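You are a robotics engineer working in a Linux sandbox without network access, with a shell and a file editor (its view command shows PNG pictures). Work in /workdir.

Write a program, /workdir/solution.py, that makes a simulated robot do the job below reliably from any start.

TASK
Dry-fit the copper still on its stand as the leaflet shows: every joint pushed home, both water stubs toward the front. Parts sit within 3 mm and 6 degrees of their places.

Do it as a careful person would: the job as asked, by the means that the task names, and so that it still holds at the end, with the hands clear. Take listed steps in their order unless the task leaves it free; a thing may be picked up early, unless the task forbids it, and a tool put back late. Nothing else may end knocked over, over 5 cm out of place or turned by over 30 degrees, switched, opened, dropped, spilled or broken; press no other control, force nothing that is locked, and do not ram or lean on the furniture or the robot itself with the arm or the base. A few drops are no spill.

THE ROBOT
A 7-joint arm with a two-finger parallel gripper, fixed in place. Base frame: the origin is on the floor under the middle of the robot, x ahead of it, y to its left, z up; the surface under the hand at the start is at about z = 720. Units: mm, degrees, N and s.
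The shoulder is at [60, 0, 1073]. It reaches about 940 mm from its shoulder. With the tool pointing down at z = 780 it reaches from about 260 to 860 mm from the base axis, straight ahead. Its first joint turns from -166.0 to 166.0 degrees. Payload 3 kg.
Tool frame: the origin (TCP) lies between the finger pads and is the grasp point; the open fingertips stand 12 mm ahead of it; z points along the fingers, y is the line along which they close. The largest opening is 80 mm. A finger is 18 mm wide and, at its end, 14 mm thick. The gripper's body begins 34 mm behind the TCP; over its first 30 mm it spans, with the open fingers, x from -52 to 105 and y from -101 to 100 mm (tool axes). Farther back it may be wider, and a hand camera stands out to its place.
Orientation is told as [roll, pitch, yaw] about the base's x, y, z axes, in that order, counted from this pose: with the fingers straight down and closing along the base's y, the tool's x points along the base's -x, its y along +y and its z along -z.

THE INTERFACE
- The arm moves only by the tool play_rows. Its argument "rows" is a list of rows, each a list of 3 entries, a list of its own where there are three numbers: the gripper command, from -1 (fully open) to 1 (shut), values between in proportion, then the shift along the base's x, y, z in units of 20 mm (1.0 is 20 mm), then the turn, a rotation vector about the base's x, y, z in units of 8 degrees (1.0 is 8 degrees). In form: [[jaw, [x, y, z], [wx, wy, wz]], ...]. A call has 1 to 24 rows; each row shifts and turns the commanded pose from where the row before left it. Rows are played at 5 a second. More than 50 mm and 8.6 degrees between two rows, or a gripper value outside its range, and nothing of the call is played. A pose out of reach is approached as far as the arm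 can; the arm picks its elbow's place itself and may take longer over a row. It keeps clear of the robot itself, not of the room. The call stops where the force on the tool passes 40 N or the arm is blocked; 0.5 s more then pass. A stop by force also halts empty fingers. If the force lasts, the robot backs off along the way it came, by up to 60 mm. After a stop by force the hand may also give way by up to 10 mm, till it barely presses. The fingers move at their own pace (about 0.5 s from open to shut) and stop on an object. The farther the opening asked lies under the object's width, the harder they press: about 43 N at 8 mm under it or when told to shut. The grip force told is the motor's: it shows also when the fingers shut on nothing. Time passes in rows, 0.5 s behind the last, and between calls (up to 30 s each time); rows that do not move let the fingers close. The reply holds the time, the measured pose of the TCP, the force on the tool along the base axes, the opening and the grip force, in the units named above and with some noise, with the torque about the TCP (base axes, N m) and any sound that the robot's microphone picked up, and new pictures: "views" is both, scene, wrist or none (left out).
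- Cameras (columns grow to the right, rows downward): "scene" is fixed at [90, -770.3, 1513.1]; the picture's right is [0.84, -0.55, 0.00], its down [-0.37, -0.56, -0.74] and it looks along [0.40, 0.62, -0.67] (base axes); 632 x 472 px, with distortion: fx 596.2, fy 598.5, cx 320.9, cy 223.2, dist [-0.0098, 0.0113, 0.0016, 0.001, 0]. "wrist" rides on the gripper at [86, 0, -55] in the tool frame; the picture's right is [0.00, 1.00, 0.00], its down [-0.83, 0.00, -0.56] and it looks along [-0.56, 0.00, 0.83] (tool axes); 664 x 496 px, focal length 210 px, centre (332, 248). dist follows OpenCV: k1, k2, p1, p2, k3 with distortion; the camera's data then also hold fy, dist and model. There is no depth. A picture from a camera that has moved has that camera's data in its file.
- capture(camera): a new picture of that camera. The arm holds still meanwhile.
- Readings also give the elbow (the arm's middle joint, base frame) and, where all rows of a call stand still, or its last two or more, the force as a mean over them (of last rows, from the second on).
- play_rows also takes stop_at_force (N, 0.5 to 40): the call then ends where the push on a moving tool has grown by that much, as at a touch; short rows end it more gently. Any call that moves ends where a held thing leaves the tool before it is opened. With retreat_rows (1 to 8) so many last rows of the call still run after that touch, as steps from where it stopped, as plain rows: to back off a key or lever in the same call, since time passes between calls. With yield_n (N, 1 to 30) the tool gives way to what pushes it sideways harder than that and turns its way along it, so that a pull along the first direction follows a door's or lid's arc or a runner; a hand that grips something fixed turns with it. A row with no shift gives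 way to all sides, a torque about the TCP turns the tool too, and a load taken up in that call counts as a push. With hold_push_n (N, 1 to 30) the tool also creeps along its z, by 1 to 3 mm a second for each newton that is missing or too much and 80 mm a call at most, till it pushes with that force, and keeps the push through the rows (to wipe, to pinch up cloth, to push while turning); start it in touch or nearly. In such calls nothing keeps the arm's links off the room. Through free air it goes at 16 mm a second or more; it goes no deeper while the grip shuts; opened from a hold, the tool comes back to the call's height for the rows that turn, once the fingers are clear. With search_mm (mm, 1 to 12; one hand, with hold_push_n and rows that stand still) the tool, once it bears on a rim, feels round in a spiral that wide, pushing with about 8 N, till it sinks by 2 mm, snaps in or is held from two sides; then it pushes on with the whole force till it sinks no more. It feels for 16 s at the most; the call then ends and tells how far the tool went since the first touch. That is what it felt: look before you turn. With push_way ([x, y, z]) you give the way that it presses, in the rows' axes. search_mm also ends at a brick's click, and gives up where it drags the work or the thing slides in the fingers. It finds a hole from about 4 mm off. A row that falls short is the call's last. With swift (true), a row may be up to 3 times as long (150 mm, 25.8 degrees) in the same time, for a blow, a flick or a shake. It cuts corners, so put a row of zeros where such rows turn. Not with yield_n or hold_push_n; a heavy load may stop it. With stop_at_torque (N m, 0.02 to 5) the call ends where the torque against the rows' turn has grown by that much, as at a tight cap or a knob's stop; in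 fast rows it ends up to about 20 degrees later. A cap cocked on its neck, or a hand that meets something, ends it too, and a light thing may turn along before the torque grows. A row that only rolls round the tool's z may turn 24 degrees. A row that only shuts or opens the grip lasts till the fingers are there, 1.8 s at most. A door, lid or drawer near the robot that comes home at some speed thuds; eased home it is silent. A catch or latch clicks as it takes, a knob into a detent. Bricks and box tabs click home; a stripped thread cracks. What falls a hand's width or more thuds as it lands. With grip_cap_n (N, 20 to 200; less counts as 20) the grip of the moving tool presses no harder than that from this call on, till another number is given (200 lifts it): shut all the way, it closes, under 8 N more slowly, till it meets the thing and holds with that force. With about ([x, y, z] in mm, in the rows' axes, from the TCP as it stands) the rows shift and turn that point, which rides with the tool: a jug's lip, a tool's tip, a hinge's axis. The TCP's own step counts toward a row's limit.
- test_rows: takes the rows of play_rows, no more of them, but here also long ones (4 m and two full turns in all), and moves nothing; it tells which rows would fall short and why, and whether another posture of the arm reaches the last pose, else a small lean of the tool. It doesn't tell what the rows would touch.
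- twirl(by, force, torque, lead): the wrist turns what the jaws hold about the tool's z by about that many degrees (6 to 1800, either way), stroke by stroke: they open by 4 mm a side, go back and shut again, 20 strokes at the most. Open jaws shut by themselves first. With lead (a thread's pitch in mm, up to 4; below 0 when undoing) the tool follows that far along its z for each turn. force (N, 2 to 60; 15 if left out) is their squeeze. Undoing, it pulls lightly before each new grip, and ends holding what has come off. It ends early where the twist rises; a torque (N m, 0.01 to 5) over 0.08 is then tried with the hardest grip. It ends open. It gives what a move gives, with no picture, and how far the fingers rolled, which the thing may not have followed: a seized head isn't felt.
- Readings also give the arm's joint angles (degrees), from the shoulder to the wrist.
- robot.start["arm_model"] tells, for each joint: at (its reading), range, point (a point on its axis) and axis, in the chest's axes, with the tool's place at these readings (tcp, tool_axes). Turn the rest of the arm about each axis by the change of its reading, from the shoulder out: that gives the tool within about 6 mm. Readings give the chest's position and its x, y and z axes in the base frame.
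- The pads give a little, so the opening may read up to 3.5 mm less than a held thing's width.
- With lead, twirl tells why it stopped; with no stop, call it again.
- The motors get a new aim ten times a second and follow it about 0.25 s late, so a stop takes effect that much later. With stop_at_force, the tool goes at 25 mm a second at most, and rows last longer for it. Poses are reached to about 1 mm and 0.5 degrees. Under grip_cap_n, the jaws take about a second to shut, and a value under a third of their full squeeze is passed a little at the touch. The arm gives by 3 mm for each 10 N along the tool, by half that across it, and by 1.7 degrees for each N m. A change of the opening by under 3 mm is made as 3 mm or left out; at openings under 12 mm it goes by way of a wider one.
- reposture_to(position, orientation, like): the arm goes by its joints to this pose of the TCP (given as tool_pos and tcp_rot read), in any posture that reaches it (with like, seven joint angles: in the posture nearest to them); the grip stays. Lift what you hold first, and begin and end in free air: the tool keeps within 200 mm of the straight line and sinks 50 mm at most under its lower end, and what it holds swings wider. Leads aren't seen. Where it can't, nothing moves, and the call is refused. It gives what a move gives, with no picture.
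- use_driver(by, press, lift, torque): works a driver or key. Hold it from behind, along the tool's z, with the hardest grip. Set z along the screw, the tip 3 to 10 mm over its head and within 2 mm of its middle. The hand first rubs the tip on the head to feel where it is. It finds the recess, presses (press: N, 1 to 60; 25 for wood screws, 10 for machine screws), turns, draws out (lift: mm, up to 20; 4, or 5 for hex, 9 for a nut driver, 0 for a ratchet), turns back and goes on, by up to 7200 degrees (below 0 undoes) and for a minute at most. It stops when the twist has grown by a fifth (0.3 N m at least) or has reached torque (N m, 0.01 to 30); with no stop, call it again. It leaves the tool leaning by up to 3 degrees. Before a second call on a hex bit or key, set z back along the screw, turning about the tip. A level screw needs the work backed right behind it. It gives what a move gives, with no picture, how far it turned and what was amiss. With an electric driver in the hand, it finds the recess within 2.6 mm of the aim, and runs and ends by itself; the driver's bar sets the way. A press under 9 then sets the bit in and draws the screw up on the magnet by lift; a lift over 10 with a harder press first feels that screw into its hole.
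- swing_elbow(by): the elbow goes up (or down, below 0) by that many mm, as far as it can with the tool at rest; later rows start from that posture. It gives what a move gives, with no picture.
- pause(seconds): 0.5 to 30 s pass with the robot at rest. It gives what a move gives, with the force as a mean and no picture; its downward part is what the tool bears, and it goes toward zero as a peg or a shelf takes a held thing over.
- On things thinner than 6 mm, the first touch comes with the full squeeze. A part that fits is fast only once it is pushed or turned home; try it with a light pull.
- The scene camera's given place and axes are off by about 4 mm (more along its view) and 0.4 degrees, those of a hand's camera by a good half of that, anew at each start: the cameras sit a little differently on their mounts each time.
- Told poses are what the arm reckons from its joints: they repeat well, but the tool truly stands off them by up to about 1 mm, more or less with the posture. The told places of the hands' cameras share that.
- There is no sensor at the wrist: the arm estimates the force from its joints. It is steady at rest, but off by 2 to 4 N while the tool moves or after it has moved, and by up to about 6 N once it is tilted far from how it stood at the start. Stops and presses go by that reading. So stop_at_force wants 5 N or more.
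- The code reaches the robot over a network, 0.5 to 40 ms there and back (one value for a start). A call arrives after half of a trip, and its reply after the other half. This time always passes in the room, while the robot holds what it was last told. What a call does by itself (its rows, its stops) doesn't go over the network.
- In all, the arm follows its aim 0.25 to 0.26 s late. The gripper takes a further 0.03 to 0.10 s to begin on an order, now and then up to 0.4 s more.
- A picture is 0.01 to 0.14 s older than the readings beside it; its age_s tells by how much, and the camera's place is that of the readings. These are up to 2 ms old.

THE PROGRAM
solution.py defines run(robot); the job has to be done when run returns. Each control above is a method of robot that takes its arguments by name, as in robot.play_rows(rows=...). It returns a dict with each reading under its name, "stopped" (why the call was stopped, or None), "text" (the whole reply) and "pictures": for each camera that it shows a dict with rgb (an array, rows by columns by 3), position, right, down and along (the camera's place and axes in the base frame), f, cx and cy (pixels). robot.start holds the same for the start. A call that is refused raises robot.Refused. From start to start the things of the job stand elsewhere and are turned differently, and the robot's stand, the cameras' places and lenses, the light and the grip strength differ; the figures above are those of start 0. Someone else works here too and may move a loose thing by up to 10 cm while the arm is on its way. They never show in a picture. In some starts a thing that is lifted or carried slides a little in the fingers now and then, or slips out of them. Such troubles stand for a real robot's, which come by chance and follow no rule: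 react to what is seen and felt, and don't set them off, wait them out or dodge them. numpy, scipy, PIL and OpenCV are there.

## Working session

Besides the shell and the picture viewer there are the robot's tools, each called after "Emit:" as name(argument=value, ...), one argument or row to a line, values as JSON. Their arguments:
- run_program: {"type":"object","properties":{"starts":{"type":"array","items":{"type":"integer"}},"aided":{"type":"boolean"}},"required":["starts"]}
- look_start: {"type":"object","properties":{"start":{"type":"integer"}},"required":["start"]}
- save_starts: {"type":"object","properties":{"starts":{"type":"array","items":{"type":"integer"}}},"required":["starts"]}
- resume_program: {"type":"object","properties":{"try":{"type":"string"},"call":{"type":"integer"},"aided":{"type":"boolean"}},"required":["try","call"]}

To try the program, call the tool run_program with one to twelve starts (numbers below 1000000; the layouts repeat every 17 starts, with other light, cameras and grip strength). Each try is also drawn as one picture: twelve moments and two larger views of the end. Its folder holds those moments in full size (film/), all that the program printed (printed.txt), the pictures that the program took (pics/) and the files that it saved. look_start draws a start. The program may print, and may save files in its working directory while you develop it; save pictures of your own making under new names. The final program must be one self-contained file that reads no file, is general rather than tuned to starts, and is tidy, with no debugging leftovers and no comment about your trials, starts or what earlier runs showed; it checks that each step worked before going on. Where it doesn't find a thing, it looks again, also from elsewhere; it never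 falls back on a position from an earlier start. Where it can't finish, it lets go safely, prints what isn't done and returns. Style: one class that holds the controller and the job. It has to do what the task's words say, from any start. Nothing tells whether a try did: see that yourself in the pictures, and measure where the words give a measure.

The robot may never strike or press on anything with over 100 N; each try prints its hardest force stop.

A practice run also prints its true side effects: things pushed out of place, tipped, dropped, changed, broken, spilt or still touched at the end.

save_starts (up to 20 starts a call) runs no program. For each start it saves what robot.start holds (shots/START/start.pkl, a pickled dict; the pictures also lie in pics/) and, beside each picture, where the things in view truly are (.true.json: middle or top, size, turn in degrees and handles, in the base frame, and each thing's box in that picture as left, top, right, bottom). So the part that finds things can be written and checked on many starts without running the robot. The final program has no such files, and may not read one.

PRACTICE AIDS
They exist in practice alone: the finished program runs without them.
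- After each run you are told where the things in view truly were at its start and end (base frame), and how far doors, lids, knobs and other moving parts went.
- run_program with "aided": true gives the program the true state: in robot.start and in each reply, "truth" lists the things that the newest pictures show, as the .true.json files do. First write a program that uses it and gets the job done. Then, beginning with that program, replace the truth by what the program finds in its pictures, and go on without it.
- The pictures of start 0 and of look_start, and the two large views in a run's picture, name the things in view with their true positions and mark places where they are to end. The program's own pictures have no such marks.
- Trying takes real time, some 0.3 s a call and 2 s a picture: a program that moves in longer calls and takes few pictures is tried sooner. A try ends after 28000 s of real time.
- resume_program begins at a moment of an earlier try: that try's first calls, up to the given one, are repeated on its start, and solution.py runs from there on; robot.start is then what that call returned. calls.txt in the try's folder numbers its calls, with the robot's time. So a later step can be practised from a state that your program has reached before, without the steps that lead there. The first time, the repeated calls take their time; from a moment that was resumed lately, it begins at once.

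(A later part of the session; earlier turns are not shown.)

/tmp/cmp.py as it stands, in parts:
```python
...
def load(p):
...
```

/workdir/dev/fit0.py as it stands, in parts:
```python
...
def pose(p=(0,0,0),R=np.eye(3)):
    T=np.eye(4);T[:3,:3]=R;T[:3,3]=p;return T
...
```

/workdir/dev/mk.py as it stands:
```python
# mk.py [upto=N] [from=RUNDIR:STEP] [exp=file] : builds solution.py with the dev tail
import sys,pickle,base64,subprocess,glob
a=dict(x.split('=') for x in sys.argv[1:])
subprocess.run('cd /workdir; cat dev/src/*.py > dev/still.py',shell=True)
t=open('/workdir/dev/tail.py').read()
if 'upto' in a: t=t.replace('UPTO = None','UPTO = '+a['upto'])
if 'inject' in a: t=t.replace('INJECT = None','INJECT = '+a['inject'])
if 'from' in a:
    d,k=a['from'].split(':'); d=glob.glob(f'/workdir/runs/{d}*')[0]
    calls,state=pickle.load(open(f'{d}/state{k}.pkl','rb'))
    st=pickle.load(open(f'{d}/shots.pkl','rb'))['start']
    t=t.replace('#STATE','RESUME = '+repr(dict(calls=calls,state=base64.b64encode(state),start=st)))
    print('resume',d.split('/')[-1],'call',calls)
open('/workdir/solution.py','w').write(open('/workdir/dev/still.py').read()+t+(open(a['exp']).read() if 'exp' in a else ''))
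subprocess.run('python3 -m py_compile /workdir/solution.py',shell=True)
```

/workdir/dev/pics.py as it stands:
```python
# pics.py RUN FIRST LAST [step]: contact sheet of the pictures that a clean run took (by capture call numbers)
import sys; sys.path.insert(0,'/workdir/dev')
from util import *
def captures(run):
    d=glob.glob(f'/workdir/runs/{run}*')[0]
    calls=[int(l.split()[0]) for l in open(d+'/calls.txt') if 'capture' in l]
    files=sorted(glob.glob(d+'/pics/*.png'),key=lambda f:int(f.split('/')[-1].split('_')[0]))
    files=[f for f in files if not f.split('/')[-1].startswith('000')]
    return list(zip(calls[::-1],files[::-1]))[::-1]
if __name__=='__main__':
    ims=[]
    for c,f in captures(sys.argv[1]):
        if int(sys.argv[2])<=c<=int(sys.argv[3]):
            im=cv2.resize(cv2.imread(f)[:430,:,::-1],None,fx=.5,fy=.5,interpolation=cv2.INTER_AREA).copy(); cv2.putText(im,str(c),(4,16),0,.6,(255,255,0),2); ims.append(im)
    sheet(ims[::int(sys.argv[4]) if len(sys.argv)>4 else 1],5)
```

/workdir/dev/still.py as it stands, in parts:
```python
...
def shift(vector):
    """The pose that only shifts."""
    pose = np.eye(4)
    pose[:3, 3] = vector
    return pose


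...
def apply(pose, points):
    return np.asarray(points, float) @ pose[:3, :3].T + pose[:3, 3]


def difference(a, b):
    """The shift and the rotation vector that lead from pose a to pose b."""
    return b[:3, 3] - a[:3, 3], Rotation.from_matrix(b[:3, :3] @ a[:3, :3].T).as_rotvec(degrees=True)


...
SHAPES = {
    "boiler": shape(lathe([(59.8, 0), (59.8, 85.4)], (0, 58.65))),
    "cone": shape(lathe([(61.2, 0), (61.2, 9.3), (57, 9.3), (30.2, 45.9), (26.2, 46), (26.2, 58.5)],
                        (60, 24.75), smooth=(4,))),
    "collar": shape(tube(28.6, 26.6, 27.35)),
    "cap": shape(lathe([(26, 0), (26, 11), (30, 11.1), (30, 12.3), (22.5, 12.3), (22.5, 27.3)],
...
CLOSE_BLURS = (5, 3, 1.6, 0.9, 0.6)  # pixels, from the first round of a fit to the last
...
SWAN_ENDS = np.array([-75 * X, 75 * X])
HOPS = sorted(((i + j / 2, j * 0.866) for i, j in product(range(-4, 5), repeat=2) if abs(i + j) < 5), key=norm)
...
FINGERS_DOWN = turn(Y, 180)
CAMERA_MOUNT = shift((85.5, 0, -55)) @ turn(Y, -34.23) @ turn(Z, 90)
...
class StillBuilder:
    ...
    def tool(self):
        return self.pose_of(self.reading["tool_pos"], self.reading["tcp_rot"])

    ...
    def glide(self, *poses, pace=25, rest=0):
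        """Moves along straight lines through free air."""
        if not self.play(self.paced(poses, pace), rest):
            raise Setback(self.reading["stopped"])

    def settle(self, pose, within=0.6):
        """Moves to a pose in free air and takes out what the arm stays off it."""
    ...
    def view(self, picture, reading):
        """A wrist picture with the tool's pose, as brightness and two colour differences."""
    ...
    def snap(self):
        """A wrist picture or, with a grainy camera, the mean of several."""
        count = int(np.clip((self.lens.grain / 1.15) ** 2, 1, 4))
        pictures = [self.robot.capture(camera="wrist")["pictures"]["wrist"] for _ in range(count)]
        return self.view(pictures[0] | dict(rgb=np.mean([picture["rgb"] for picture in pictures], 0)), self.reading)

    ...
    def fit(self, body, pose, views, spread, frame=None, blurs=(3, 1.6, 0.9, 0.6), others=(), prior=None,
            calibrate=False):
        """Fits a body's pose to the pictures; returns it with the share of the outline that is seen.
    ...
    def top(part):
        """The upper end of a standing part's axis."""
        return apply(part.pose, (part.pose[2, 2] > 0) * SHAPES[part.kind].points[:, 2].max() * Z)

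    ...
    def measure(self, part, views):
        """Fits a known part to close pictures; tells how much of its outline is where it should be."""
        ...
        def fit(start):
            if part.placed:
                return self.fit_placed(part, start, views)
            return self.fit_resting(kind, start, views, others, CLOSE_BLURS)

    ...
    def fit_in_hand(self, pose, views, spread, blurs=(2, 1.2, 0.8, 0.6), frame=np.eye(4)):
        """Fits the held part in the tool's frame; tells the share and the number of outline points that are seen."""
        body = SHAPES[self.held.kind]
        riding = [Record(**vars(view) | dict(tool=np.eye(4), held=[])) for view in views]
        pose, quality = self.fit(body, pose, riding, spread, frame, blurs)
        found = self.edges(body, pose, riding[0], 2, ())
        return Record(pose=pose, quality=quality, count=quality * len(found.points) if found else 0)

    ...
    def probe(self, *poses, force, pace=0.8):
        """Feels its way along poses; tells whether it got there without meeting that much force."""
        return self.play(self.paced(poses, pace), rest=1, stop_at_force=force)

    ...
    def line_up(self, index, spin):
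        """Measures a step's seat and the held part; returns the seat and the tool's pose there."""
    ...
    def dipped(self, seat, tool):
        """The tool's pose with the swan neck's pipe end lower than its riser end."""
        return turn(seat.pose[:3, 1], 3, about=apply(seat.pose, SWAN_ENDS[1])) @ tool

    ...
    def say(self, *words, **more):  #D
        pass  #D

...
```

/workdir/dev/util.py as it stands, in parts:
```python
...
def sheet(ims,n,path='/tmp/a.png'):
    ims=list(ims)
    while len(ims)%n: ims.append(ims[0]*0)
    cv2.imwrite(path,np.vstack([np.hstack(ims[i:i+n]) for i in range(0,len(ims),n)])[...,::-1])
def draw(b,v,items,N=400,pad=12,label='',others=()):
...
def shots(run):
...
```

```bash
cd /workdir; cat dev/src/20_see.py
```

```text
    # ---------------------------------------------------------------- pictures and outlines

    def view(self, picture, reading):
        """A wrist picture with the tool's pose, as brightness and two colour differences."""
        left, _, right = np.linalg.svd(np.c_[picture["right"], picture["down"], picture["along"]])
        tool = shift(reading["tool_pos"])
        tool[:3, :3] = left @ right @ CAMERA_MOUNT[:3, :3].T
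        rgb = picture["rgb"].astype(np.float32)
        rgb *= 110 / max(rgb[:300].mean(), 30)
        image = cv2.GaussianBlur(rgb @ np.float32([[.33, 1.1, .3], [.45, -1.1, .3], [.22, 0, -.6]]), (0, 0), 0.5)
        grain = np.median(norm(image[:300, 1:] - image[:300, :-1], axis=2))
        return Record(tool=tool, rgb=rgb, image=image, grain=grain, opening=reading["width"], held=self.carried(),
                      focus=picture["f"], centre=np.array([picture["cx"], picture["cy"]]) - 0.5)

    def carried(self):
        """What the hand holds, as a list of bodies with their poses in the tool's frame."""
        return [(SHAPES[self.held.kind], self.held.in_hand)] if self.held else []

    def snap(self):
        """A wrist picture or, with a grainy camera, the mean of several."""
        count = int(np.clip((self.lens.grain / 1.15) ** 2, 1, 4))
        pictures = [self.robot.capture(camera="wrist")["pictures"]["wrist"] for _ in range(count)]
        return self.view(pictures[0] | dict(rgb=np.mean([picture["rgb"] for picture in pictures], 0)), self.reading)

    def project(self, view, points):
        """Pixels, depths and whether the points are inside the picture."""
        local = apply(inv(view.tool @ self.mount), points)
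        depth = np.maximum(local[..., 2:], 1)
        pixels = local[..., :2] / depth * view.focus + view.centre
        inside = (local[..., 2] > 15) & ((pixels > 4) & (pixels < 2 * view.centre - 4)).all(-1)
        return pixels, depth, inside

    @staticmethod
    def behind_boxes(points, eye, boxes, grow):
        rays = (eye - points)[:, None]
        rays = np.where(abs(rays) < 1e-9, 1e-9, rays)
        a, b = (boxes[:, 0] - grow - points[:, None]) / rays, (boxes[:, 1] + grow - points[:, None]) / rays
        enter, leave = np.minimum(a, b).max(2), np.maximum(a, b).min(2)
        return ((enter < leave) & (leave > 0.003) & (enter < 1)).any(1)

    def behind_hand(self, view, points):
        to_tool = inv(view.tool)
        boxes = np.concatenate([HAND_BOXES[:1], self.finger_boxes(view.opening)])
        points, eye = apply(to_tool, points), self.mount[:3, 3]
        hidden = [self.behind(body, pose, points, eye) for body, pose in view.held]
        return np.any([self.behind_boxes(points, eye, boxes, 0.8), *hidden], 0)

    def behind(self, body, pose, points, eye):
        """Which points a body hides from the eye."""
        hidden = self.behind_boxes(apply(inv(pose), points), apply(inv(pose), eye), body.boxes, -0.2)
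        for shell in body.lathes:
            to_shell = inv(pose @ shell.frame)
            start = apply(to_shell, points)
            ray = apply(to_shell, eye) - start
            length = norm(ray, axis=1, keepdims=True)
            ray /= length
            radius, height = shell.profile[:, 0] - 0.4, shell.profile[:, 1].copy()
            height[[0, -1]] += 0.15, -0.15
            rise = np.maximum(np.diff(height), 1e-3)
            slope = np.diff(radius) / rise
            here, change = radius[:-1] + slope * (start[:, 2:] - height[:-1]), slope * ray[:, 2:]
            a = (ray[:, :2] ** 2).sum(1, keepdims=True) - change ** 2 + 1e-12
            b = (ray[:, :2] * start[:, :2]).sum(1, keepdims=True) - here * change
            root = b * b - a * ((start[:, :2] ** 2).sum(1, keepdims=True) - here ** 2)
            for side in (1, -1):
                far = (side * np.sqrt(np.maximum(root, 0)) - b) / a
                share = (start[:, 2:] + far * ray[:, 2:] - height[:-1]) / rise
                hidden |= ((root > 0) & (far > 0.3) & (far < length) & (share >= 0) & (share <= 1)).any(1)
        return hidden

    def outline(self, body, pose, eye, spacing):
        """Points on a body's visible edges, with tangents, outward directions and polarity.

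        The polarity is 1 at a bore's edge (darker inside), -1 at the rim round it and 0 elsewhere.
        """
        pieces = []

        def add(frame, points, tangents, outward, polarity):
            tangents, outward = (np.broadcast_to(v, points.shape) @ frame[:3, :3].T for v in (tangents, outward))
            pieces.append((apply(frame, points), tangents, outward, np.full(len(points), polarity)))

        def add_line(frame, a, b, outward):
            count = int(np.clip(norm(b - a) / spacing, 1, 40))
            add(frame, a + (np.arange(count)[:, None] + 0.5) / count * (b - a), b - a, outward, 0)

        for shell in body.lathes:
            frame, profile = pose @ shell.frame, shell.profile
            seen_from = apply(inv(frame), eye)
            rings = {i: (*corner, 0) for i, corner in enumerate(profile) if i not in shell.smooth}
            for end, bore, side in ((0, shell.bores[0], -1), (len(profile) - 1, shell.bores[1], 1)):
                if bore and side * (seen_from[2] - profile[end, 1]) > 0:
                    rings[end], rings[-1 - end] = (*profile[end], -1), (bore, profile[end, 1], 1)
            for radius, height, polarity in rings.values():
                around = np.linspace(0, 2 * np.pi, int(np.clip(2 * np.pi * radius / spacing, 10, 90)), endpoint=False)
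                outward = np.c_[np.cos(around), np.sin(around), 0 * around]
                add(frame, outward * radius + height * Z, np.cross(Z, outward), outward, polarity)
            for (r0, z0), (r1, z1) in zip(profile, profile[1:]):
                if z1 - z0 > 3:
                    cosine = (r0 + (r1 - r0) / (z1 - z0) * (seen_from[2] - z0)) / (norm(seen_from[:2]) + 1e-9)
                    for side in (1, -1) if abs(cosine) < 1 else ():
                        around = np.arctan2(seen_from[1], seen_from[0]) + side * np.arccos(cosine)
                        outward = np.array([np.cos(around), np.sin(around), 0])
                        add_line(frame, outward * r0 + z0 * Z, outward * r1 + z1 * Z, outward)
        for (x0, y0, _), (x1, y1, top) in body.boxes:
            corners = np.array([(x0, y0, top), (x1, y0, top), (x1, y1, top), (x0, y1, top)])
            for a, b in zip(corners, np.roll(corners, 1, 0)):
                add_line(pose, a, b, np.cross(Z, b - a))
        points, *rest = (np.concatenate(column) for column in zip(*pieces))
        seen = ~self.behind(body, pose, points, eye)
        return [column[seen] for column in (points, *rest)]

    def edges(self, body, pose, view, reach, others):
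        """Looks across the outline, `reach` pixels either way, for edges in the picture."""
        camera = view.tool @ self.mount
        eye = camera[:3, 3]
        spacing = max(1.5, 3 * norm(eye - apply(pose, body.points.mean(0))) / view.focus)
        points, tangents, outward, polarity = self.outline(body, pose, eye, spacing)
        pixels, depth, seen = self.project(view, points)
        seen &= ~self.behind_hand(view, points)
        for other, other_pose in others:
            if seen.any():
                seen[seen] = ~self.behind(other, other_pose, points[seen], eye)
        if seen.sum() < 5:
            return None
        share = seen.mean()
        points, tangents, outward, polarity, pixels, depth = (
            column[seen] for column in (points, tangents, outward, polarity, pixels, depth))
        slope = (view.focus * camera[:3, :2].T - (pixels - view.centre)[..., None] * camera[:3, 2]) / depth[..., None]
        along = (slope @ tangents[..., None])[..., 0]
        along /= norm(along, axis=1, keepdims=True) + 1e-9
        across = along[:, ::-1] * (1, -1)
        across *= np.where(np.einsum("ni,nij,nj->n", across, slope, outward) < 0, -1, 1)[:, None]
        offsets = np.arange(-reach - 1, reach + 1.1, 0.5)
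        profile = 0
        for side in (-1, 0, 1):
            where = np.float32((pixels + side * along)[:, None] + offsets[:, None] * across[:, None])
            profile += cv2.remap(view.image, where, None, cv2.INTER_CUBIC, borderMode=cv2.BORDER_REPLICATE) / 3
        change = profile[:, 2:] - profile[:, :-2]
        strength = norm(change, axis=2)
        before, here, after = strength[:, :-2], strength[:, 1:-1], strength[:, 2:]
        peak = (here > before) & (here >= after)
        weight = peak * (here ** 2 / (here ** 2 + (2.5 + 0.8 * view.grain) ** 2)) ** 2
        weight *= np.where(polarity[:, None] * change[:, 1:-1, 0] < 0, 0.1, 1)
        place = offsets[2:-2] + peak * 0.25 * (before - after) / np.minimum(before - 2 * here + after, -1e-6)
        return Record(points=points, place=place, weight=weight, view=view, share=share,
                      gain=np.einsum("ni,nij->nj", across, slope))

    @staticmethod
    def match(found, expected, blur):
        """For each outline point the edge near its expected offset, and how sure that is."""
        near = found.weight * np.exp(-0.5 * ((found.place - expected[:, None]) / blur) ** 2)
        total = near.sum(1)
        return (near * found.place).sum(1) / (total + 1e-9), total / (total + 0.15) * found.weight.max(1)

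    def fit(self, body, pose, views, spread, frame=None, blurs=(3, 1.6, 0.9, 0.6), others=(), prior=None,
            calibrate=False):
        """Fits a body's pose to the pictures; returns it with the share of the outline that is seen.

        `spread` tells how far the pose may stray from `prior` along and about the axes of `frame`.
        With `calibrate` the camera's place on the hand is fitted too.
        """
        frame = shift(pose[:3, 3]) if frame is None else frame
        prior = pose if prior is None else prior
        stiffness = np.r_[spread, (4, 4, 4, 0.5, 0.5, 0.5)][:12 if calibrate else 6] ** -2.0
        for blur in blurs:
            seen = [self.edges(body, pose, view, int(2 * blur + 2), others) for view in views]
            seen = [found for found in seen if found]
            if not seen:
                return pose, 0.0
            stray = np.concatenate(difference(np.eye(4), inv(frame) @ pose @ inv(prior) @ frame))
            if calibrate:
                stray = np.r_[stray, np.concatenate(difference(np.eye(4), inv(CAMERA_MOUNT) @ self.mount))]
            for found in seen:
                movers = [(frame, 1)] + [(found.view.tool @ self.mount, -1)] * calibrate
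                found.rows = np.hstack([sign * effect @ mover[:3, :3] for mover, sign in movers for effect in (
                    found.gain, np.radians(np.cross(found.points - mover[:3, 3], found.gain)))])
            step = np.zeros(len(stiffness))
            for _ in range(5):
                matrix, vector = np.diag(stiffness), -stiffness * stray
                for found in seen:
                    offset, weight = self.match(found, found.rows @ step, blur)
                    weighted = found.rows.T * weight / max(blur, 1) ** 2
                    matrix, vector = matrix + weighted @ found.rows, vector + weighted @ offset
                step = np.linalg.solve(matrix, vector)
            pose = frame @ shift(step[:3]) @ turn(step[3:6]) @ inv(frame) @ pose
            if calibrate:
                self.mount = self.mount @ shift(step[6:9]) @ turn(step[9:])
        hits = [(found.weight * np.exp(-(found.place - (found.rows @ step)[:, None]) ** 2)).max(1) for found in seen]
        return pose, np.concatenate(hits).mean()

    def viewpoints(self, point, distance, azimuth, slant, off_axis=(25, 10, 40)):
        """Tool poses from which the camera sees a point, those nearest the wish first.

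        The camera looks along `azimuth` and `slant` degrees off the vertical; the point lies
        `off_axis` degrees from the fingers' direction.
        """
        options = []
        for swing, lean, (rank, off), farther in product(range(-180, 180, 20), (0, -15, 15, 30), enumerate(off_axis),
                                                        (1, 1.3, 1.7)):
            cost = abs(swing) / 30 + abs(lean) / 15 + rank * 0.7 + 5 * (farther - 1)
            options.append((cost, azimuth + swing, slant + lean, off, distance * farther))
        for _, way, lean, off, far in sorted(options):
            eye = apply(shift(point) @ turn(Z, way) @ turn(Y, -lean), far * Z)
            yield shift(eye) @ turn(Z, way) @ turn(Y, off - lean) @ FINGERS_DOWN @ shift(-self.mount[:3, 3])

    def look_from(self, poses, margin=25):
        """Goes to the first of these poses that is free and in easy reach, and takes a picture."""
        cloud, poses = self.obstacles(), list(poses)
        hand = np.concatenate([HAND_BOXES, self.finger_boxes(self.opening)])
        for limit, pose in [*product([2.2], poses[:80]), *product([np.inf], poses)]:
            if self.in_reach(pose) and self.gap(pose, hand, cloud) >= margin:
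                for joints in self.postures(pose):
                    if self.awkwardness(joints) < limit and self.all_gap(joints, cloud) >= margin:
                        self.travel(joints)
                        self.play([], rest=1)
                        return self.snap()
        raise Setback("no place to look from")

    def look_across(self, points):
        """Pictures of some points from both sides of the hand's place, to which it comes back."""
        home, cloud, views = self.aim, self.obstacles(), []
        lens = vars(self.lens) | dict(opening=self.reading["width"], held=self.carried())

        def handicap(pose):
            view = Record(**lens | dict(tool=pose))
            offset = (inv(home) @ pose)[:3, 3]
            seen = self.project(view, points)[2] & ~self.behind_hand(view, points)
            return abs(abs(offset[1]) - 40) / 50 + norm(offset[::2]) / 120 - 2 * seen.mean()

        for side in (1, -1):
            options = [shift(up * Z) @ home @ shift((0, side * across, -back))
                       for across, back, up in product((0, 20, 40, 60), (0, 30, 60, 90), (0, 35))]
            pose = next((pose for pose in sorted(options, key=handicap) if self.is_free([home, pose], 12, cloud)), home)
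            self.glide(home, pose, rest=2)
            views.append(self.snap())
        self.glide(home)
        return views
```

```bash
cd /workdir; cat dev/src/35_parts.py; ls runs/029_start211/pics | tail -4; cat runs/029_start211/pics/$(ls runs/029_start211/pics | tail -2 | head -1)
```

```text
    # ---------------------------------------------------------------- finding the parts

    @staticmethod
    def support(spots):
        """The height of what carries a part at these places of the kit."""
        level = np.full(spots.shape[:-1], float(TABLE_LEVEL))
        for low, high in STAND.boxes[::-1]:
            level[((spots[..., :2] > low[:2]) & (spots[..., :2] < high[:2])).all(-1)] = high[2]
        return level

    def colour_maps(self, views):
        """For each view, how much its pixels look like copper, yellow cloth and paper, and which are usable."""
        layers = []
        for view in views:
            logs = np.log(cv2.GaussianBlur(view.rgb, (0, 0), 0.8) + 6)
            camera = view.tool @ self.mount
            pixels = np.dstack(np.meshgrid(*map(np.arange, logs.shape[1::-1])))
            rays = np.dstack([(pixels - view.centre) / view.focus, np.ones(logs.shape[:2])])
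            free = ~self.behind_hand(view, apply(camera, 300 * rays[::4, ::4]).reshape(-1, 3))
            free = cv2.resize(np.uint8(free.reshape(rays[::4, ::4].shape[:2])), logs.shape[1::-1])
            local = inv(self.kit) @ camera
            rays = rays @ local[:3, :3].T
            spots = local[:3, 3] - rays * local[2, 3] / np.minimum(rays[..., 2:], -0.05)
            ground = self.support(spots)
            near = (abs(spots[..., 0]) < 560) & (abs(spots[..., 1] + 35) < 200) & (free > 0)
            layers.append((logs[..., :2] - logs[..., 1:], ground, near, cv2.erode(free, np.ones((9, 9)))))
        for level in (TABLE_LEVEL, 0, PLATE[1][2]):
            if level not in self.tones:
                samples = [hue[near & (ground == level)] for hue, ground, near, _ in layers]
                self.tones[level] = np.median(np.vstack(samples), 0)
        maps, wood = [], self.tones[TABLE_LEVEL]
        for view, (hue, ground, _, free) in zip(views, layers):
            usual = cv2.dilate(sum((ground == level) * tone[0] for level, tone in self.tones.items()), np.ones((5, 5)))
            cloth = np.clip((hue[..., 1] - hue[..., 0] - wood[1] + wood[0] - 0.3) / 0.15, 0, 1)
            paper = np.clip((wood[0] - hue[..., 0] - 0.08) / 0.08, 0, 1) * (ground == TABLE_LEVEL)
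            on_ground, on_wood = (np.clip((hue[..., 0] - tone - 0.03) / 0.1, 0, 1) for tone in (usual, wood[0]))
            copper = np.max([on_wood, on_ground * (1 - 0.6 * self.peg_mask(view)),
                             self.glints(view, wood) * (ground == TABLE_LEVEL) * (cv2.blur(paper, (21, 21)) < 0.25)], 0)
            copper = cv2.morphologyEx(copper, cv2.MORPH_CLOSE, np.ones((3, 3))) * (1 - cloth)
            evidence = np.log(np.dstack([copper, cloth, paper]) + 0.15)
            maps.append(np.float32(np.dstack([evidence, np.ones(free.shape)]) * free[..., None]))
        return maps

    def peg_mask(self, view):
        """Where a picture may show the board's wooden pegs."""
        mask = np.zeros(view.rgb.shape[:2], np.uint8)
        for peg in PEGS:
            pixels, _, inside = self.project(view, apply(self.kit, peg))
            if inside.any():
                cv2.fillConvexPoly(mask, cv2.convexHull(np.int32(pixels[inside].round())), 1)
        return cv2.dilate(mask, np.ones((3, 3)))

    @staticmethod
    def glints(view, wood):
        """How much each pixel shines out of reddish surroundings, as polished copper does on the wooden table."""
        around = np.log(cv2.medianBlur(np.uint8(view.rgb.clip(0, 255)), 15) + np.float32(6))
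        shine = np.log(cv2.GaussianBlur(view.rgb[..., 2], (0, 0), 0.8) + 6) - around[..., 2]
        return np.clip((shine - 0.08) / 0.1, 0, 1) * (around[..., 0] - around[..., 1] > wood[0] - 0.05)

    def carve(self, views):
        """How surely each cell of the space over the table is copper, cloth or paper in all the views."""
        volume = np.zeros((*SPACE_CELLS[::-1], 4), np.float32)
        for view, colours in zip(views, self.colour_maps(views)):
            lens = np.array([(view.focus, 0, view.centre[0]), (0, view.focus, view.centre[1]), (0, 0, 1)])
            to_pixel = lens @ (inv(view.tool @ self.mount) @ self.kit @ shift(SPACE_CORNER))[:3] * (CELL, CELL, CELL, 1)
            for level, sheet in enumerate(volume):
                plane = np.c_[to_pixel[:, :2], to_pixel[:, 2:] @ (level, 1)]
                sheet += cv2.warpPerspective(colours, plane, SPACE_CELLS[:2],
                                             flags=cv2.INTER_LINEAR | cv2.WARP_INVERSE_MAP)
        seen = volume[..., 3:]
        return ((np.exp(volume[..., :3] / np.maximum(seen, 1)) - 0.15) * (seen > 1.9)).transpose(3, 2, 1, 0)

    @staticmethod
    def likeness(copper, kind, pose, places):
        """How well a part fills the carved copper, and leaves the space round it empty, at these cells."""
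        score = 0
        for points, weight in zip(TEMPLATES[kind], (1, -1)):
            points = apply(pose, points)
            points = points[(points[:, 2] > points[:, 2].min() + (weight < 0) * 8) & (points[:, 2] < 125)]
            offsets = np.int32(np.rint(points / CELL) @ copper.strides / copper.itemsize)
            at = np.ravel_multi_index(places.T, copper.shape)[:, None] + offsets
            score = score + weight * copper.take(at, mode="clip").mean(1)
        return score

    def candidates(self, copper, kind, count):
        """The likeliest poses of a kind of part."""
        solid = np.float32(copper[..., 2:].max(2) > 0.45)
        spots = np.argwhere(cv2.morphologyEx(cv2.dilate(solid, np.ones((2, 2))), cv2.MORPH_CLOSE, np.ones((13, 13))))
        local = np.c_[spots * CELL + SPACE_CORNER[:2], np.zeros(len(spots))]
        level = self.support(local)
        found = []
        for pose in [turn(Z, yaw) @ rest for rest, yaws in RESTS[kind] for yaw in yaws]:
            turned, lean = apply(pose, SHAPES[kind].points), angle(pose[:3, 2], Z)
            pose = shift(-np.r_[turned.mean(0)[:2], turned[:, 2].min()]) @ pose
            local[:, 2] = TABLE_LEVEL if 1 < lean < 45 else level
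            if kind == "stub" and lean > 45:
                local[norm(local[:, None, :2] - CRADLES[:, :2], axis=2).min(1) < 15, 2] = CRADLE_LEVEL
            layers = np.int32(np.rint((local[:, 2] - SPACE_CORNER[2]) / CELL))
            scores = self.likeness(copper, kind, pose, np.c_[spots, layers])
            for _ in range(4):
                best = scores.argmax()
                found.append((scores[best], local[best].copy(), pose))
                scores[norm(local[:, :2] - local[best, :2], axis=1) < 20] = -1
        chosen = []
        for score, place, pose in sorted(found, key=lambda entry: -entry[0]):
            rivals = [other for _, spot, other in chosen if norm(spot[:2] - place[:2]) < 20]
            distinct = all(norm(difference(pose, other)[1]) > 35 for other in rivals)
            if distinct and len(rivals) < (4 if kind == "tee" else 2):
                chosen.append((score, place, pose))
            if len(chosen) == count:
                break
        return [(score, self.kit @ shift(place) @ pose) for score, place, pose in chosen]

    def scenery(self, without=None):
        """The bodies that may hide a part, with their poses."""
        return [(SOCKET, self.kit)] + [(SHAPES[part.kind], part.pose) for part in self.parts
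                                       if part is not without and part is not self.held]

    def fit_resting(self, kind, pose, views, others, blurs=(2.2, 1.4, 0.9, 0.6)):
        """Fits a part that rests on the board, on the table or on both."""
        body = SHAPES[kind]
        middle = apply(pose, body.points.mean(0))
        others = [(other, at) for other, at in others if norm(apply(at, other.points.mean(0)) - middle) < 190]
        frame = shift(middle) @ turn(Z, bearing(pose[:3, 0 if kind == "swan neck" else 2]))
        spin = 25 if kind in KEYED else 0.001
        if kind == "swan neck":
            spread = (8, 8, 4, 0.2 if pose[2, 2] > 0.7 else 4, 8, spin)
        elif abs(pose[2, 2]) < 0.7:
            spread = (8, 8, 0.7, spin, 0.2, 25)
        else:
            spread = (8, 8, 4, 8, 8, spin) if kind in ("boiler", "cone") else (8, 8, 0.7, 0.2, 0.2, spin)
        pose, quality = self.fit(body, pose, views, spread, frame, blurs, others)
        return self.steadied(kind, pose), quality

    def steadied(self, kind, pose):
        """A resting pose without the slight lean or sinking that a flat support or a cradle rules out."""
        local = apply(inv(self.kit) @ pose, SHAPES[kind].points)
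        level = self.support(local)
        if kind == "swan neck" and not np.ptp(level):
            pose = shift(max(0, level[0] - local[:, 2].min()) * Z) @ pose
        middle = apply(pose, SHAPES[kind].points.mean(0))
        cradled = kind == "stub" and norm(apply(self.kit, CRADLES) - middle, axis=1).min() < 20
        for axis, limit in ((Z, 2.5), (self.kit[:3, 1], 15 * cradled), (-self.kit[:3, 1], 15 * cradled)):
            if angle(pose[:3, 2], axis) < limit:
                return aligning(pose[:3, 2], axis, middle) @ pose
        return pose

    def fit_leaning(self, kind, pose, views, others, to_beat):
        """Fits a part that may have come to lean on something, if that is clearly better than a given fit."""
        body, fits = SHAPES[kind], [to_beat]
        middle = apply(pose, body.points.mean(0))
        others = [(other, at) for other, at in others if norm(apply(at, other.points.mean(0)) - middle) < 190]
        lean = np.degrees(np.arctan2(12, norm(apply(pose, body.points) - middle, axis=1).max()))
        for axis in (0 * X, X, -X, Y, -Y):
            start = turn(axis, lean, middle) @ pose
            start = shift((apply(pose, body.points)[:, 2].min() - apply(start, body.points)[:, 2].min()) * Z) @ start
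            fitted, quality = self.fit(body, start, views, (8, 8, 8, 20, 20, 20), shift(middle),
                                       (4, 2.2, 1.4, 0.9, 0.6), others)
            local = apply(inv(self.kit) @ fitted, body.points)
            if -3 < (local[:, 2] - self.support(local)).min() < 17 and quality > to_beat[1] + 0.1:
                fits.append((self.steadied(kind, fitted), quality))
        return max(fits, key=lambda fit: fit[1])

    def best_turned(self, kind, pose, views, others, fit, within=45):
        """The best fit from a pose; a tee or a swan neck is also tried rolled about its tube, or rocked."""
        def evidence(result):
            seen = self.sightings(kind, result[0], views, others)
            return (result[1] - GONE) * sum(len(found.points) for found in seen)

        first = fit(pose)
        if kind == "tee":
            rolls = [turn(Z, degrees) for degrees in range(-within, within + 1, 15) if degrees]
        elif kind == "swan neck" and pose[2, 2] < 0.7:
            rolls = [turn(X, degrees, about=27.1 * Z) for degrees in (-36, -24, -12, 12, 24, 36)]
        elif kind == "swan neck":
            rolls = [turn(Y, degrees, about=end) for degrees in (-4.6, 4.6) for end in SWAN_ENDS]
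        else:
            return first
        best = max((fit(pose @ roll) for roll in rolls), key=evidence)
        return best if evidence(best) > 1.06 * max(evidence(first), 0) else first

    def sightings(self, kind, pose, views, others):
        """A part's outline in each of the pictures in which some of it can be seen."""
        return [found for view in views if (found := self.edges(SHAPES[kind], pose, view, 1, others))]

    def best_guess(self, copper, kind, views, fallen):
        """The likeliest part of this kind; a place that is hidden in most pictures counts for little."""
        def guess(likeness, pose, quality):
            exposure = sum(found.share for found in self.sightings(kind, pose, views, others))
            score = (likeness + 2 * quality) * min(1, exposure / 2)
            return Record(kind=kind, pose=pose, likeness=likeness, quality=quality, score=score,
                          placed=False, doubted=False, renewed=False, misses=0)

        def refined(part):
            pose, quality = part.pose, part.quality
            if kind in KEYED:
                pose, quality = self.best_turned(
                    kind, pose, views, others, lambda start: self.fit_resting(kind, start, views, others), 180)
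            if fallen and quality < CLEAR:
                pose, quality = self.fit_leaning(kind, pose, views, others, (pose, quality))
            return guess(part.likeness, pose, quality)

        guesses, others = [], self.scenery()
        for likeness, start in self.candidates(copper, kind, 40):
            guesses.append(guess(likeness, *self.fit_resting(kind, start, views, others)))
            guesses.sort(key=lambda part: -part.score)
            if len(guesses) >= 6 and guesses[0].score > SURE + 0.2 * (len(guesses) < 14):
                break
        return max(map(refined, guesses[:3 if fallen else 1]), key=lambda part: part.score)

    def find_parts(self, views, kinds, fallen=False):
        """Looks for these parts among the copper that the known ones do not account for; returns its guesses."""
        copper, cloth, paper = map(np.ascontiguousarray, self.carve(views))
        self.note_clutter(cloth, paper)

        def strike_out(part):
            cells = (apply(inv(self.kit) @ part.pose, SHAPES[part.kind].points) - SPACE_CORNER) / CELL
            patch = np.zeros(copper.shape[:2], np.uint8)
            cv2.fillConvexPoly(patch, cv2.convexHull(np.int32(cells[:, 1::-1].round())), 1)
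            copper[cv2.dilate(patch, np.ones((5, 5))) > 0] = 0

        for part in self.parts:
            strike_out(part)
        copper[cv2.morphologyEx(np.uint8(paper[..., 0] > 0.5), cv2.MORPH_CLOSE, np.ones((15, 15))) > 0] = 0
        guesses = []
        for kind in sorted(kinds, key=SEARCH_ORDER.index):
            if (copper[..., 2:] > 0.45).any():
                guesses.append(self.best_guess(copper, kind, views, fallen))
                if guesses[-1].score > FOUND:
                    self.parts.append(guesses[-1])
                    strike_out(guesses[-1])
        return guesses

    def note_clutter(self, cloth, paper):
        """Keeps the cloth, and the leaflet that leans back from its foot, as obstacles."""
        foot = cv2.morphologyEx(np.uint8(paper[..., 0] > 0.5), cv2.MORPH_OPEN, np.ones((5, 5)))
        foot[:, :int((BOARD[1][1] - SPACE_CORNER[1]) / CELL)] = 0
        foot[:, -25:] = 0
        edge = np.array([(x, row.argmax(), 0) for x, row in enumerate(foot) if row.any()][::3]).reshape(-1, 1, 3) * CELL
        sheet = edge + np.arange(0, 330, 10)[:, None] * (0, 0.5, 0.866)
        folds = np.argwhere(cloth[::2, ::2, :16:2] > 0.7) * 2 * CELL
        found = apply(self.kit, np.vstack([sheet.reshape(-1, 3), folds]) + SPACE_CORNER)
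        self.clutter = np.vstack([self.clutter, found[cKDTree(self.clutter).query(found)[0] > 6]])
996_wrist.json
996_wrist.png
999_wrist.json
999_wrist.png
{"position": [391.0, 287.9, 1134.3], "right": [-0.9049, 0.4256, 0.0037], "down": [0.3614, 0.7637, 0.535], "along": [0.2248, 0.4855, -0.8449], "f": 209.6, "cx": 332.0, "cy": 248.0, "age_s": 0.016}
```

```bash
cd /workdir; cat >> dev/pics.py <<'EOF'
def clean_view(b,f,opening=80):
    j=json.load(open(f[:-4]+'.json')); pic=dict(j,rgb=cv2.imread(f)[...,::-1].copy())
    R=np.c_[j['right'],j['down'],j['along']]@CAMERA_MOUNT[:3,:3].T
    return b.view(pic,dict(tool_pos=np.array(j['position'])-R@CAMERA_MOUNT[:3,3],width=opening))
EOF
cat > /tmp/e1.py <<'EOF'
import sys; sys.path.insert(0,'/workdir/dev')
from pics import *
b,at,S=shots('030_start211')
i=[k for k,s in enumerate(S) if s['call']>=738][0]; at(i); b.held=None
C=dict(captures('029_start211'))
V={c:clean_view(b,C[c],o) for c,o in ((708,37.6),(710,37.6),(717,15),(723,15),(730,37.6),(732,37.6),(740,15))}
swan=[p for p in b.parts if p.kind=='swan neck'][0]
for c in V: print(c,apply(inv(b.kit),V[c].tool[:3,3]),Rotation.from_matrix((inv(b.kit)@V[c].tool@FINGERS_DOWN)[:3,:3]).as_euler('xyz',degrees=True))
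hand=inv(shift((0,0,27.1))@FINGERS_DOWN)
ims=[]
for g,vs in ((717,(708,710)),(740,(730,732))):
    P=V[g].tool@hand
    print('as gripped',apply(inv(b.kit),P[:3,3]),(inv(b.kit)@P)[:3,2])
    views=[V[c] for c in vs]
    for up in (False,True):
        swan.pose=P; b.upset=up
        q=b.measure(swan,views); print(q,apply(inv(b.kit),swan.pose[:3,3]),(inv(b.kit)@swan.pose)[:3,2],*difference(np.eye(4),inv(P)@swan.pose))
    p,q=b.fit(SHAPES['swan neck'],P,views,(5,5,5,10,5,5),P,CLOSE_BLURS); print('free',q,*difference(np.eye(4),inv(P)@p))
    ims+=[draw(b,v,[(SHAPES['swan neck'],swan.pose)],500) for v in views]+[draw(b,V[g],[(SHAPES['swan neck'],P)],500)]
sheet(ims,3)
EOF
python3 /tmp/e1.py
```

```text
708 [  95.69 -180.23   76.6 ] [0.18 0.12 0.46]
710 [  95.16 -219.94  111.44] [0.18 0.1  0.48]
717 [  95.9  -179.33   24.83] [0.19 0.11 0.45]
723 [-325.01  -79.13   65.96] [ 0.09 -0.02 89.8 ]
730 [-364.82  -78.91  106.99] [ 0.12 -0.03 89.78]
732 [-284.75  -79.72  111.98] [ 0.11 -0.03 89.77]
740 [-325.23  -80.47   27.07] [ 0.12 -0.02 89.78]
as gripped [  95.85 -179.24   -2.27] [ 0. -0.  1.]
0.7545780980070187 [  94.65 -179.25   -0.59] [0. 0. 1.] [-1.2   0.01  1.68] [-0.19 -0.1   0.04]
0.7545780980070187 [  94.65 -179.25   -0.59] [0. 0. 1.] [-1.2   0.01  1.68] [-0.19 -0.1   0.04]
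free 0.7534867918638088 [-1.26  0.26  1.71] [ 0.39 -0.03  0.06]
as gripped [-325.29  -80.46   -0.03] [ 0. -0.  1.]
0.5475846221504039 [-325.24  -79.99    0.22] [0. 0. 1.] [ 0.47 -0.04  0.25] [-0.11  0.02  0.02]
0.5475846221504039 [-325.24  -79.99    0.22] [0. 0. 1.] [ 0.47 -0.04  0.25] [-0.11  0.02  0.02]
free 0.5455910626191827 [ 0.52 -0.13 -0.44] [-0.32 -0.11  0.04]
```

View /tmp/a.png

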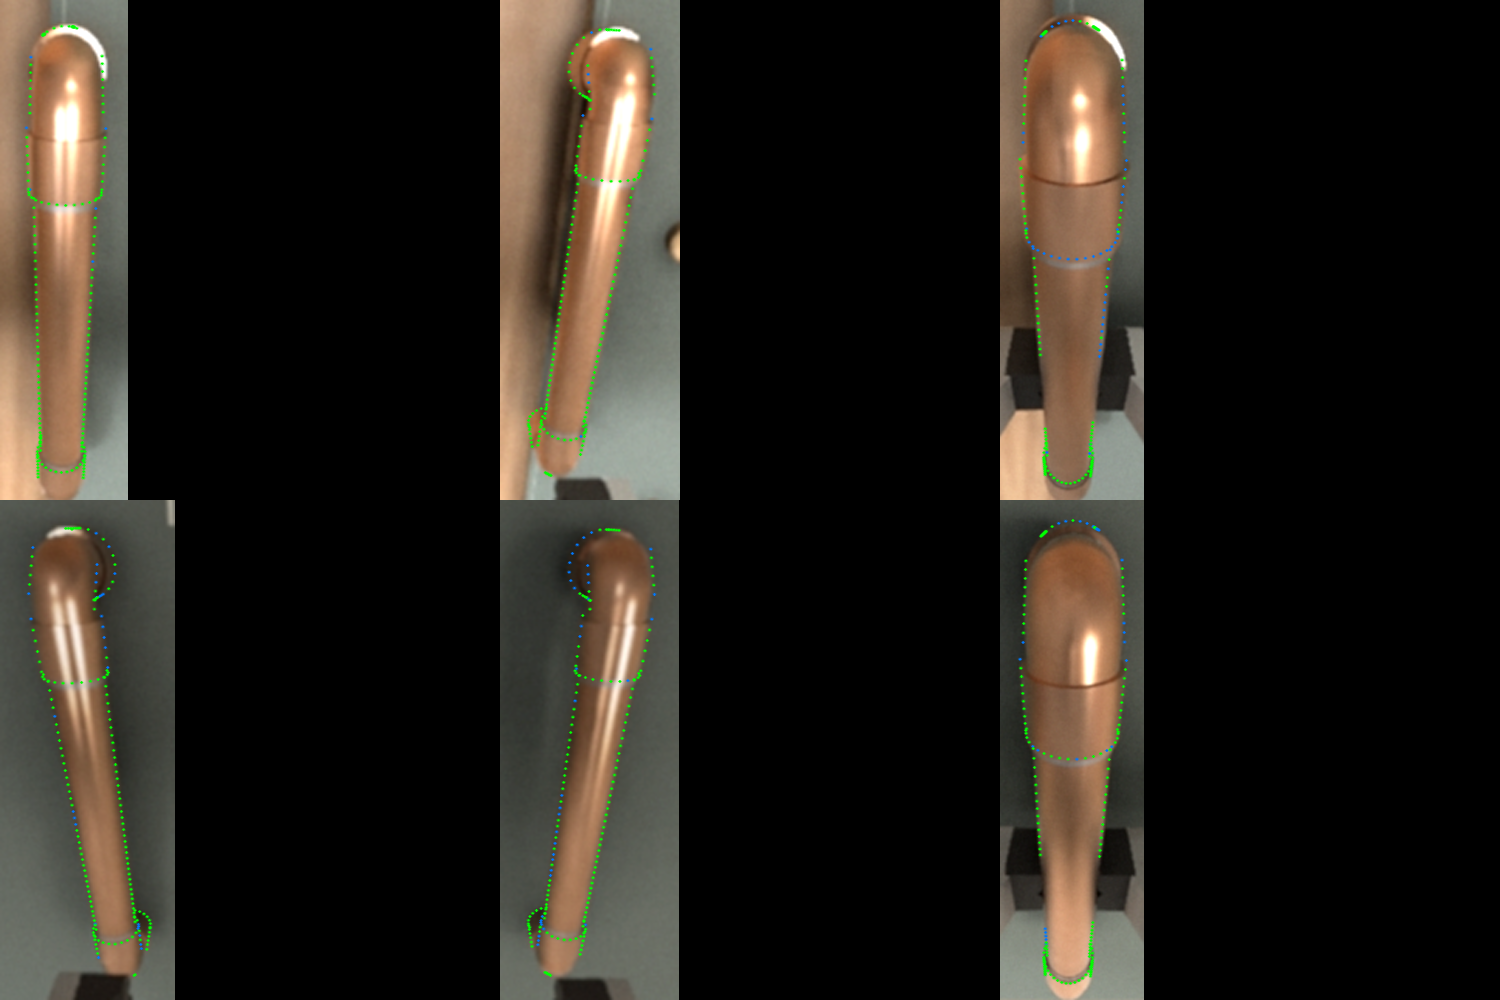

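```bash
cd /workdir; cat > solution.py <<'EOF'
def run(robot):
    def show(tag, s):
        r = robot.capture(camera="wrist")
        for t in r.get("truth") or []:
            if t["name"] == "swan neck":
                print(tag, s["tool_pos"], s["width"], s["finger_force"], s["moment"], t["centre"], t["yaw"], t.get("tilt"), t.get("foot_top_z"))
    show("start", robot.start)
    Z = [0, 0, 0]
    show("lift", robot.play_rows(rows=[[1, [0, 0, .35], Z]] * 5))
    for i in range(4):
        show("up", robot.play_rows(rows=[[1, [0, 0, 1.5], Z]] * 2))
    for i in range(4):
        show("turn", robot.play_rows(rows=[[1, [1, -1, 0], [0, 0, -.9]]] * 3))
EOF
```

```text
(no output)
```

Emit:
resume_program(
  try="029_start211",
  call=740,
  aided=true,
)

```text
start 211: the program ran to its end; ended at 1241 s after 19 calls; force stops 0; side effects: still neck is still touched; picture: runs/035_start211/film.png
truly, at the start (base frame, mm): riveted copper boiler middle [238.0, 792.0, 772.0], turned 79.0 degrees; vapour cone middle [109.0, 654.0, 760.0], turned -32.0 degrees; still collar middle [385.0, 626.0, 745.0], turned -45.0 degrees; still cap middle [318.0, 559.0, 745.0], turned -45.0 degrees; column tube middle [638.0, 522.0, 740.0], turned -45.0 degrees; column reducer middle [255.0, 495.0, 766.0], turned -45.0 degrees; copper stub middle [717.0, 163.0, 755.0], turned -79.0 degrees; long condenser pipe middle [753.0, 272.0, 869.0], turned -45.0 degrees; jacket tee middle [638.0, 267.0, 761.0], turned -45.0 degrees; water jacket middle [806.0, 219.0, 792.0], turned -45.0 degrees; jacket tee middle [761.0, 202.0, 761.0], turned 45.0 degrees; copper stub middle [590.0, 187.0, 748.0], turned -45.0 degrees; copper stub middle [640.0, 138.0, 748.0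], turned -45.0 degrees; swan neck middle [431.0, 233.0, 749.0], turned 135.0 degrees; still kit board middle [467.0, 403.0, 751.0], turned -45.0 degrees; still stand middle [491.0, 428.0, 772.0], turned -45.0 degrees
truly, at the end (base frame, mm): riveted copper boiler middle [453.0, 467.0, 784.0], turned -45.0 degrees; vapour cone middle [453.0, 467.0, 848.0], turned 75.0 degrees; still collar middle [452.0, 467.0, 878.0], turned 15.0 degrees; still cap middle [452.0, 467.0, 893.0], turned 90.0 degrees; column tube middle [452.0, 467.0, 932.0], turned 166.0 degrees; column reducer middle [452.0, 467.0, 978.0], turned 74.0 degrees; copper stub middle [452.0, 467.0, 1023.0], turned -80.0 degrees; long condenser pipe middle [558.0, 360.0, 909.0], turned 118.0 degrees; jacket tee middle [554.0, 356.0, 841.0], turned -135.0 degrees; water jacket middle [559.0, 360.0, 911.0], turned -15.0 degrees; jacket tee middle [554.0, 355.0, 981.0], turned -135.0 degrees; copper stub middle [532.0, 334.0, 839.0], turned -46.0 degrees; copper stub middle [531.0, 332.0, 978.0], turned -33.0 degrees; swan neck middle [445.0, 361.0, 1025.0], turned 139.0 degrees; still stand middle [492.0, 428.0, 772.0], turned -45.0 degrees; still kit board middle [467.0, 403.0, 751.0], turned -45.0 degrees
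start [204.3, 600.0, 758.5] 15.0 36.0 [-0.06, 0.09, 0.06] [204.0, 601.0, 749.0] -135.0 0 [732.0, 767.0]
lift [204.5, 599.9, 793.4] 15.0 35.7 [-0.08, -0.08, -0.11] [205.0, 600.0, 784.0] -135.0 0 [767.0, 802.0]
up [204.6, 600.4, 853.4] 15.0 36.2 [-0.11, -0.06, -0.11] [205.0, 601.0, 844.0] -135.0 0 [827.0, 862.0]
up [204.1, 600.2, 913.7] 15.0 36.1 [0.05, 0.14, -0.12] [204.0, 600.0, 904.0] -135.0 0 [887.0, 922.0]
up [205.0, 600.0, 974.0] 15.0 35.5 [-0.08, 0.04, -0.1] [205.0, 600.0, 965.0] -135.0 0 [948.0, 982.0]
up [204.7, 599.6, 1033.7] 15.0 36.5 [0.02, 0.08, -0.03] [205.0, 600.0, 1025.0] -135.0 0 [1007.0, 1042.0]
turn [264.6, 540.4, 1033.8] 15.0 36.2 [-0.04, 0.08, -0.18] [265.0, 541.0, 1025.0] -157.0 0 [1007.0, 1042.0]
turn [323.9, 480.9, 1034.4] 15.0 36.0 [-0.41, 0.16, -0.03] [324.0, 481.0, 1025.0] -178.0 0 [1008.0, 1042.0]
turn [384.2, 420.7, 1034.4] 15.0 35.8 [-0.22, 0.16, -0.04] [385.0, 421.0, 1025.0] 160.0 0 [1008.0, 1043.0]
turn [444.7, 360.9, 1033.5] 15.0 35.5 [-0.2, 0.1, -0.01] [445.0, 361.0, 1025.0] 139.0 0 [1007.0, 1042.0]
```

```bash
cd /workdir; cat > dev/exp/swan1.py <<'EOF'


def experiment(b):
    global HOPS
    swan = [p for p in b.parts if p.kind == "swan neck"][0]
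    b.aim, b.opening = b.tool, 0
    swan.in_hand = inv(shift((0, 0, 27.1)) @ FINGERS_DOWN)
    swan.width, swan.opening = 15.0, 37.6
    b.held = swan
    swan.look = b.fit_in_hand(swan.in_hand, [b.snap()], (0.5, 0.3, 0.5, 0.5, 0.5, 0.5))
    play = b.play
    K = inv(b.kit)
    def show(tag):
        r = b.robot.capture(camera="wrist")
        words = []
        for t in r["truth"]:
            if t["name"] in ("swan neck", "long condenser pipe") or t["name"] == "copper stub" and t["centre"][2] > 1010:
                words += [t["name"][:4], apply(K, t["centre"]).round(0), t["tilt"]]
        b.say("   T", tag, apply(K, b.tool[:3, 3]).round(1), *words, "f", (K[:3, :3] @ b.reading["contact_force"]).round(1), (K[:3, :3] @ b.reading["moment"]).round(2))
    seat = b.seat(13)
    b.glide(shift(28 * Z) @ seat.pose @ inv(swan.in_hand))
    seat, tool = b.line_up(13, 0)
    lean = (b.top(seat.bases[1]) - apply(seat.pose, SWAN_ENDS[1])) * (1, 1, 0)
    for side in (0, -1.0, 1.0, 2.0):
        trial = shift(lean + side * b.kit[:3, 1]) @ b.dipped(seat, tool)
        b.settle(shift(17 * Z) @ trial, within=0.5)
        show(("side", side))
        for h in (13.5, 12, 10.5, 9, 7.5):
            ok = b.probe(shift(h * Z) @ trial, force=8, pace=1)
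            show((h, ok))
            if not ok: break
        b.glide(shift(17 * Z) @ trial, pace=2)
EOF
python3 dev/mk.py from=030_start211:13 exp=dev/exp/swan1.py
```

```text
resume 030_start211 call 738
```

Emit:
resume_program(
  try="029_start211",
  call=747,
  aided=true,
)

```text
start 211: the program ran to its end; ended at 1251 s after 9 calls; force stops 0; side effects: still neck is still touched; picture: runs/036_start211/film.png
truly, at the start (base frame, mm): riveted copper boiler middle [238.0, 792.0, 772.0], turned 79.0 degrees; vapour cone middle [109.0, 654.0, 760.0], turned -32.0 degrees; still collar middle [385.0, 626.0, 745.0], turned -45.0 degrees; still cap middle [318.0, 559.0, 745.0], turned -45.0 degrees; column tube middle [638.0, 522.0, 740.0], turned -45.0 degrees; column reducer middle [255.0, 495.0, 766.0], turned -45.0 degrees; copper stub middle [717.0, 163.0, 755.0], turned -79.0 degrees; long condenser pipe middle [753.0, 272.0, 869.0], turned -45.0 degrees; jacket tee middle [638.0, 267.0, 761.0], turned -45.0 degrees; water jacket middle [806.0, 219.0, 792.0], turned -45.0 degrees; jacket tee middle [761.0, 202.0, 761.0], turned 45.0 degrees; copper stub middle [590.0, 187.0, 748.0], turned -45.0 degrees; copper stub middle [640.0, 138.0, 748.0], turned -45.0 degrees; swan neck middle [431.0, 233.0, 749.0], turned 135.0 degrees; still kit board middle [467.0, 403.0, 751.0], turned -45.0 degrees; still stand middle [491.0, 428.0, 772.0], turned -45.0 degrees
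truly, at the end (base frame, mm): riveted copper boiler middle [453.0, 467.0, 784.0], turned -45.0 degrees; vapour cone middle [453.0, 467.0, 848.0], turned 75.0 degrees; still collar middle [452.0, 467.0, 878.0], turned 15.0 degrees; still cap middle [452.0, 467.0, 893.0], turned 90.0 degrees; column tube middle [452.0, 467.0, 932.0], turned 166.0 degrees; column reducer middle [452.0, 467.0, 978.0], turned 74.0 degrees; copper stub middle [452.0, 467.0, 1023.0], turned -80.0 degrees; long condenser pipe middle [558.0, 360.0, 909.0], turned 118.0 degrees; jacket tee middle [554.0, 356.0, 841.0], turned -135.0 degrees; water jacket middle [559.0, 360.0, 911.0], turned -15.0 degrees; jacket tee middle [554.0, 355.0, 981.0], turned -135.0 degrees; copper stub middle [532.0, 334.0, 839.0], turned -46.0 degrees; copper stub middle [531.0, 332.0, 978.0], turned -33.0 degrees; swan neck middle [505.0, 412.0, 1072.0], turned 135.0 degrees; still stand middle [492.0, 428.0, 772.0], turned -45.0 degrees; still kit board middle [467.0, 403.0, 751.0], turned -45.0 degrees
    result = getattr(arr, method)(*args, **kwds)
numpy._core._exceptions._UFuncNoLoopError: ufunc 'multiply' did not contain a loop with signature matching types (dtype('<U21'), dtype('float64')) -> None

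fitted 13 t 1250.7 real 9 pics 3
```

```bash
cd /workdir; cat runs/036*/log.txt | grep -v TRUTH | cut -c1-250
```

```text
[0 1242s 0r v0] grain 1.27 F [ 0. -2. -1.]
[745 1249s 7r v3] measure stub 0.65 [-0.62 -0.44 -0.25] [ 0.02  0.03 -0.  ] | est-true [ 0.06 -0.01 -0.86] yaw -80.0/165 tilt 0/0.3 F [2. 1. 0.]
[745 1249s 7r v3] measure pipe 0.49 [-0.    0.   -0.22] [ 0.19 -0.05 -0.  ] | est-true [ 0.59  0.03 -0.76] yaw 118.0/-45 tilt 0/0.1 F [2. 1. 0.]
[745 1249s 7r v3] held swan neck 0.57 0.55 F [2. 1. 0.]
Traceback (most recent call last):
  File "solution.py", line 2192, in run
    if "experiment" in globals(): experiment(b)
                                  ~~~~~~~~~~^^^
  File "solution.py", line 2229, in experiment
    show(("side", side))
    ~~~~^^^^^^^^^^^^^^^^
  File "solution.py", line 2221, in show
    b.say("   T", tag, apply(K, b.tool[:3, 3]).round(1), *words, "f", (K[:3, :3] @ b.reading["contact_force"]).round(1), (K[:3, :3] @ b.reading["moment"]).round(2))
    ~~~~~^^^^^^^^^^^^^^^^^^^^^^^^^^^^^^^^^^^^^^^^^^^^^^^^^^^^^^^^^^^^^^^^^^^^^^^^^^^^^^^^^^^^^^^^^^^^^^^^^^^^^^^^^^^^^^^^^^^^^^^^^^^^^^^^^^^^^^^^^^^^^^^^^^^^^^^^^^^
  File "solution.py", line 2144, in say
    text = " ".join(f"{w:.2f}" if isinstance(w, float) else str(np.round(w, 2)) if isinstance(w, (np.ndarray, tuple)) else str(w) for w in words)
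  File "solution.py", line 2144, in <genexpr>
    text = " ".join(f"{w:.2f}" if isinstance(w, float) else str(np.round(w, 2)) if isinstance(w, (np.ndarray, tuple)) else str(w) for w in words)
                                                                ~~~~~~~~^^^^^^
numpy._core._exceptions._UFuncNoLoopError: ufunc 'multiply' did not contain a loop with signature matching types (dtype('<U21'), dtype('float64')) -> None
```

```bash
cd /workdir; sed -i 's/b.say("   T", tag,/b.say("   T", str(tag),/' dev/exp/swan1.py; python3 dev/mk.py from=030_start211:13 exp=dev/exp/swan1.py
```

```text
resume 030_start211 call 738
```

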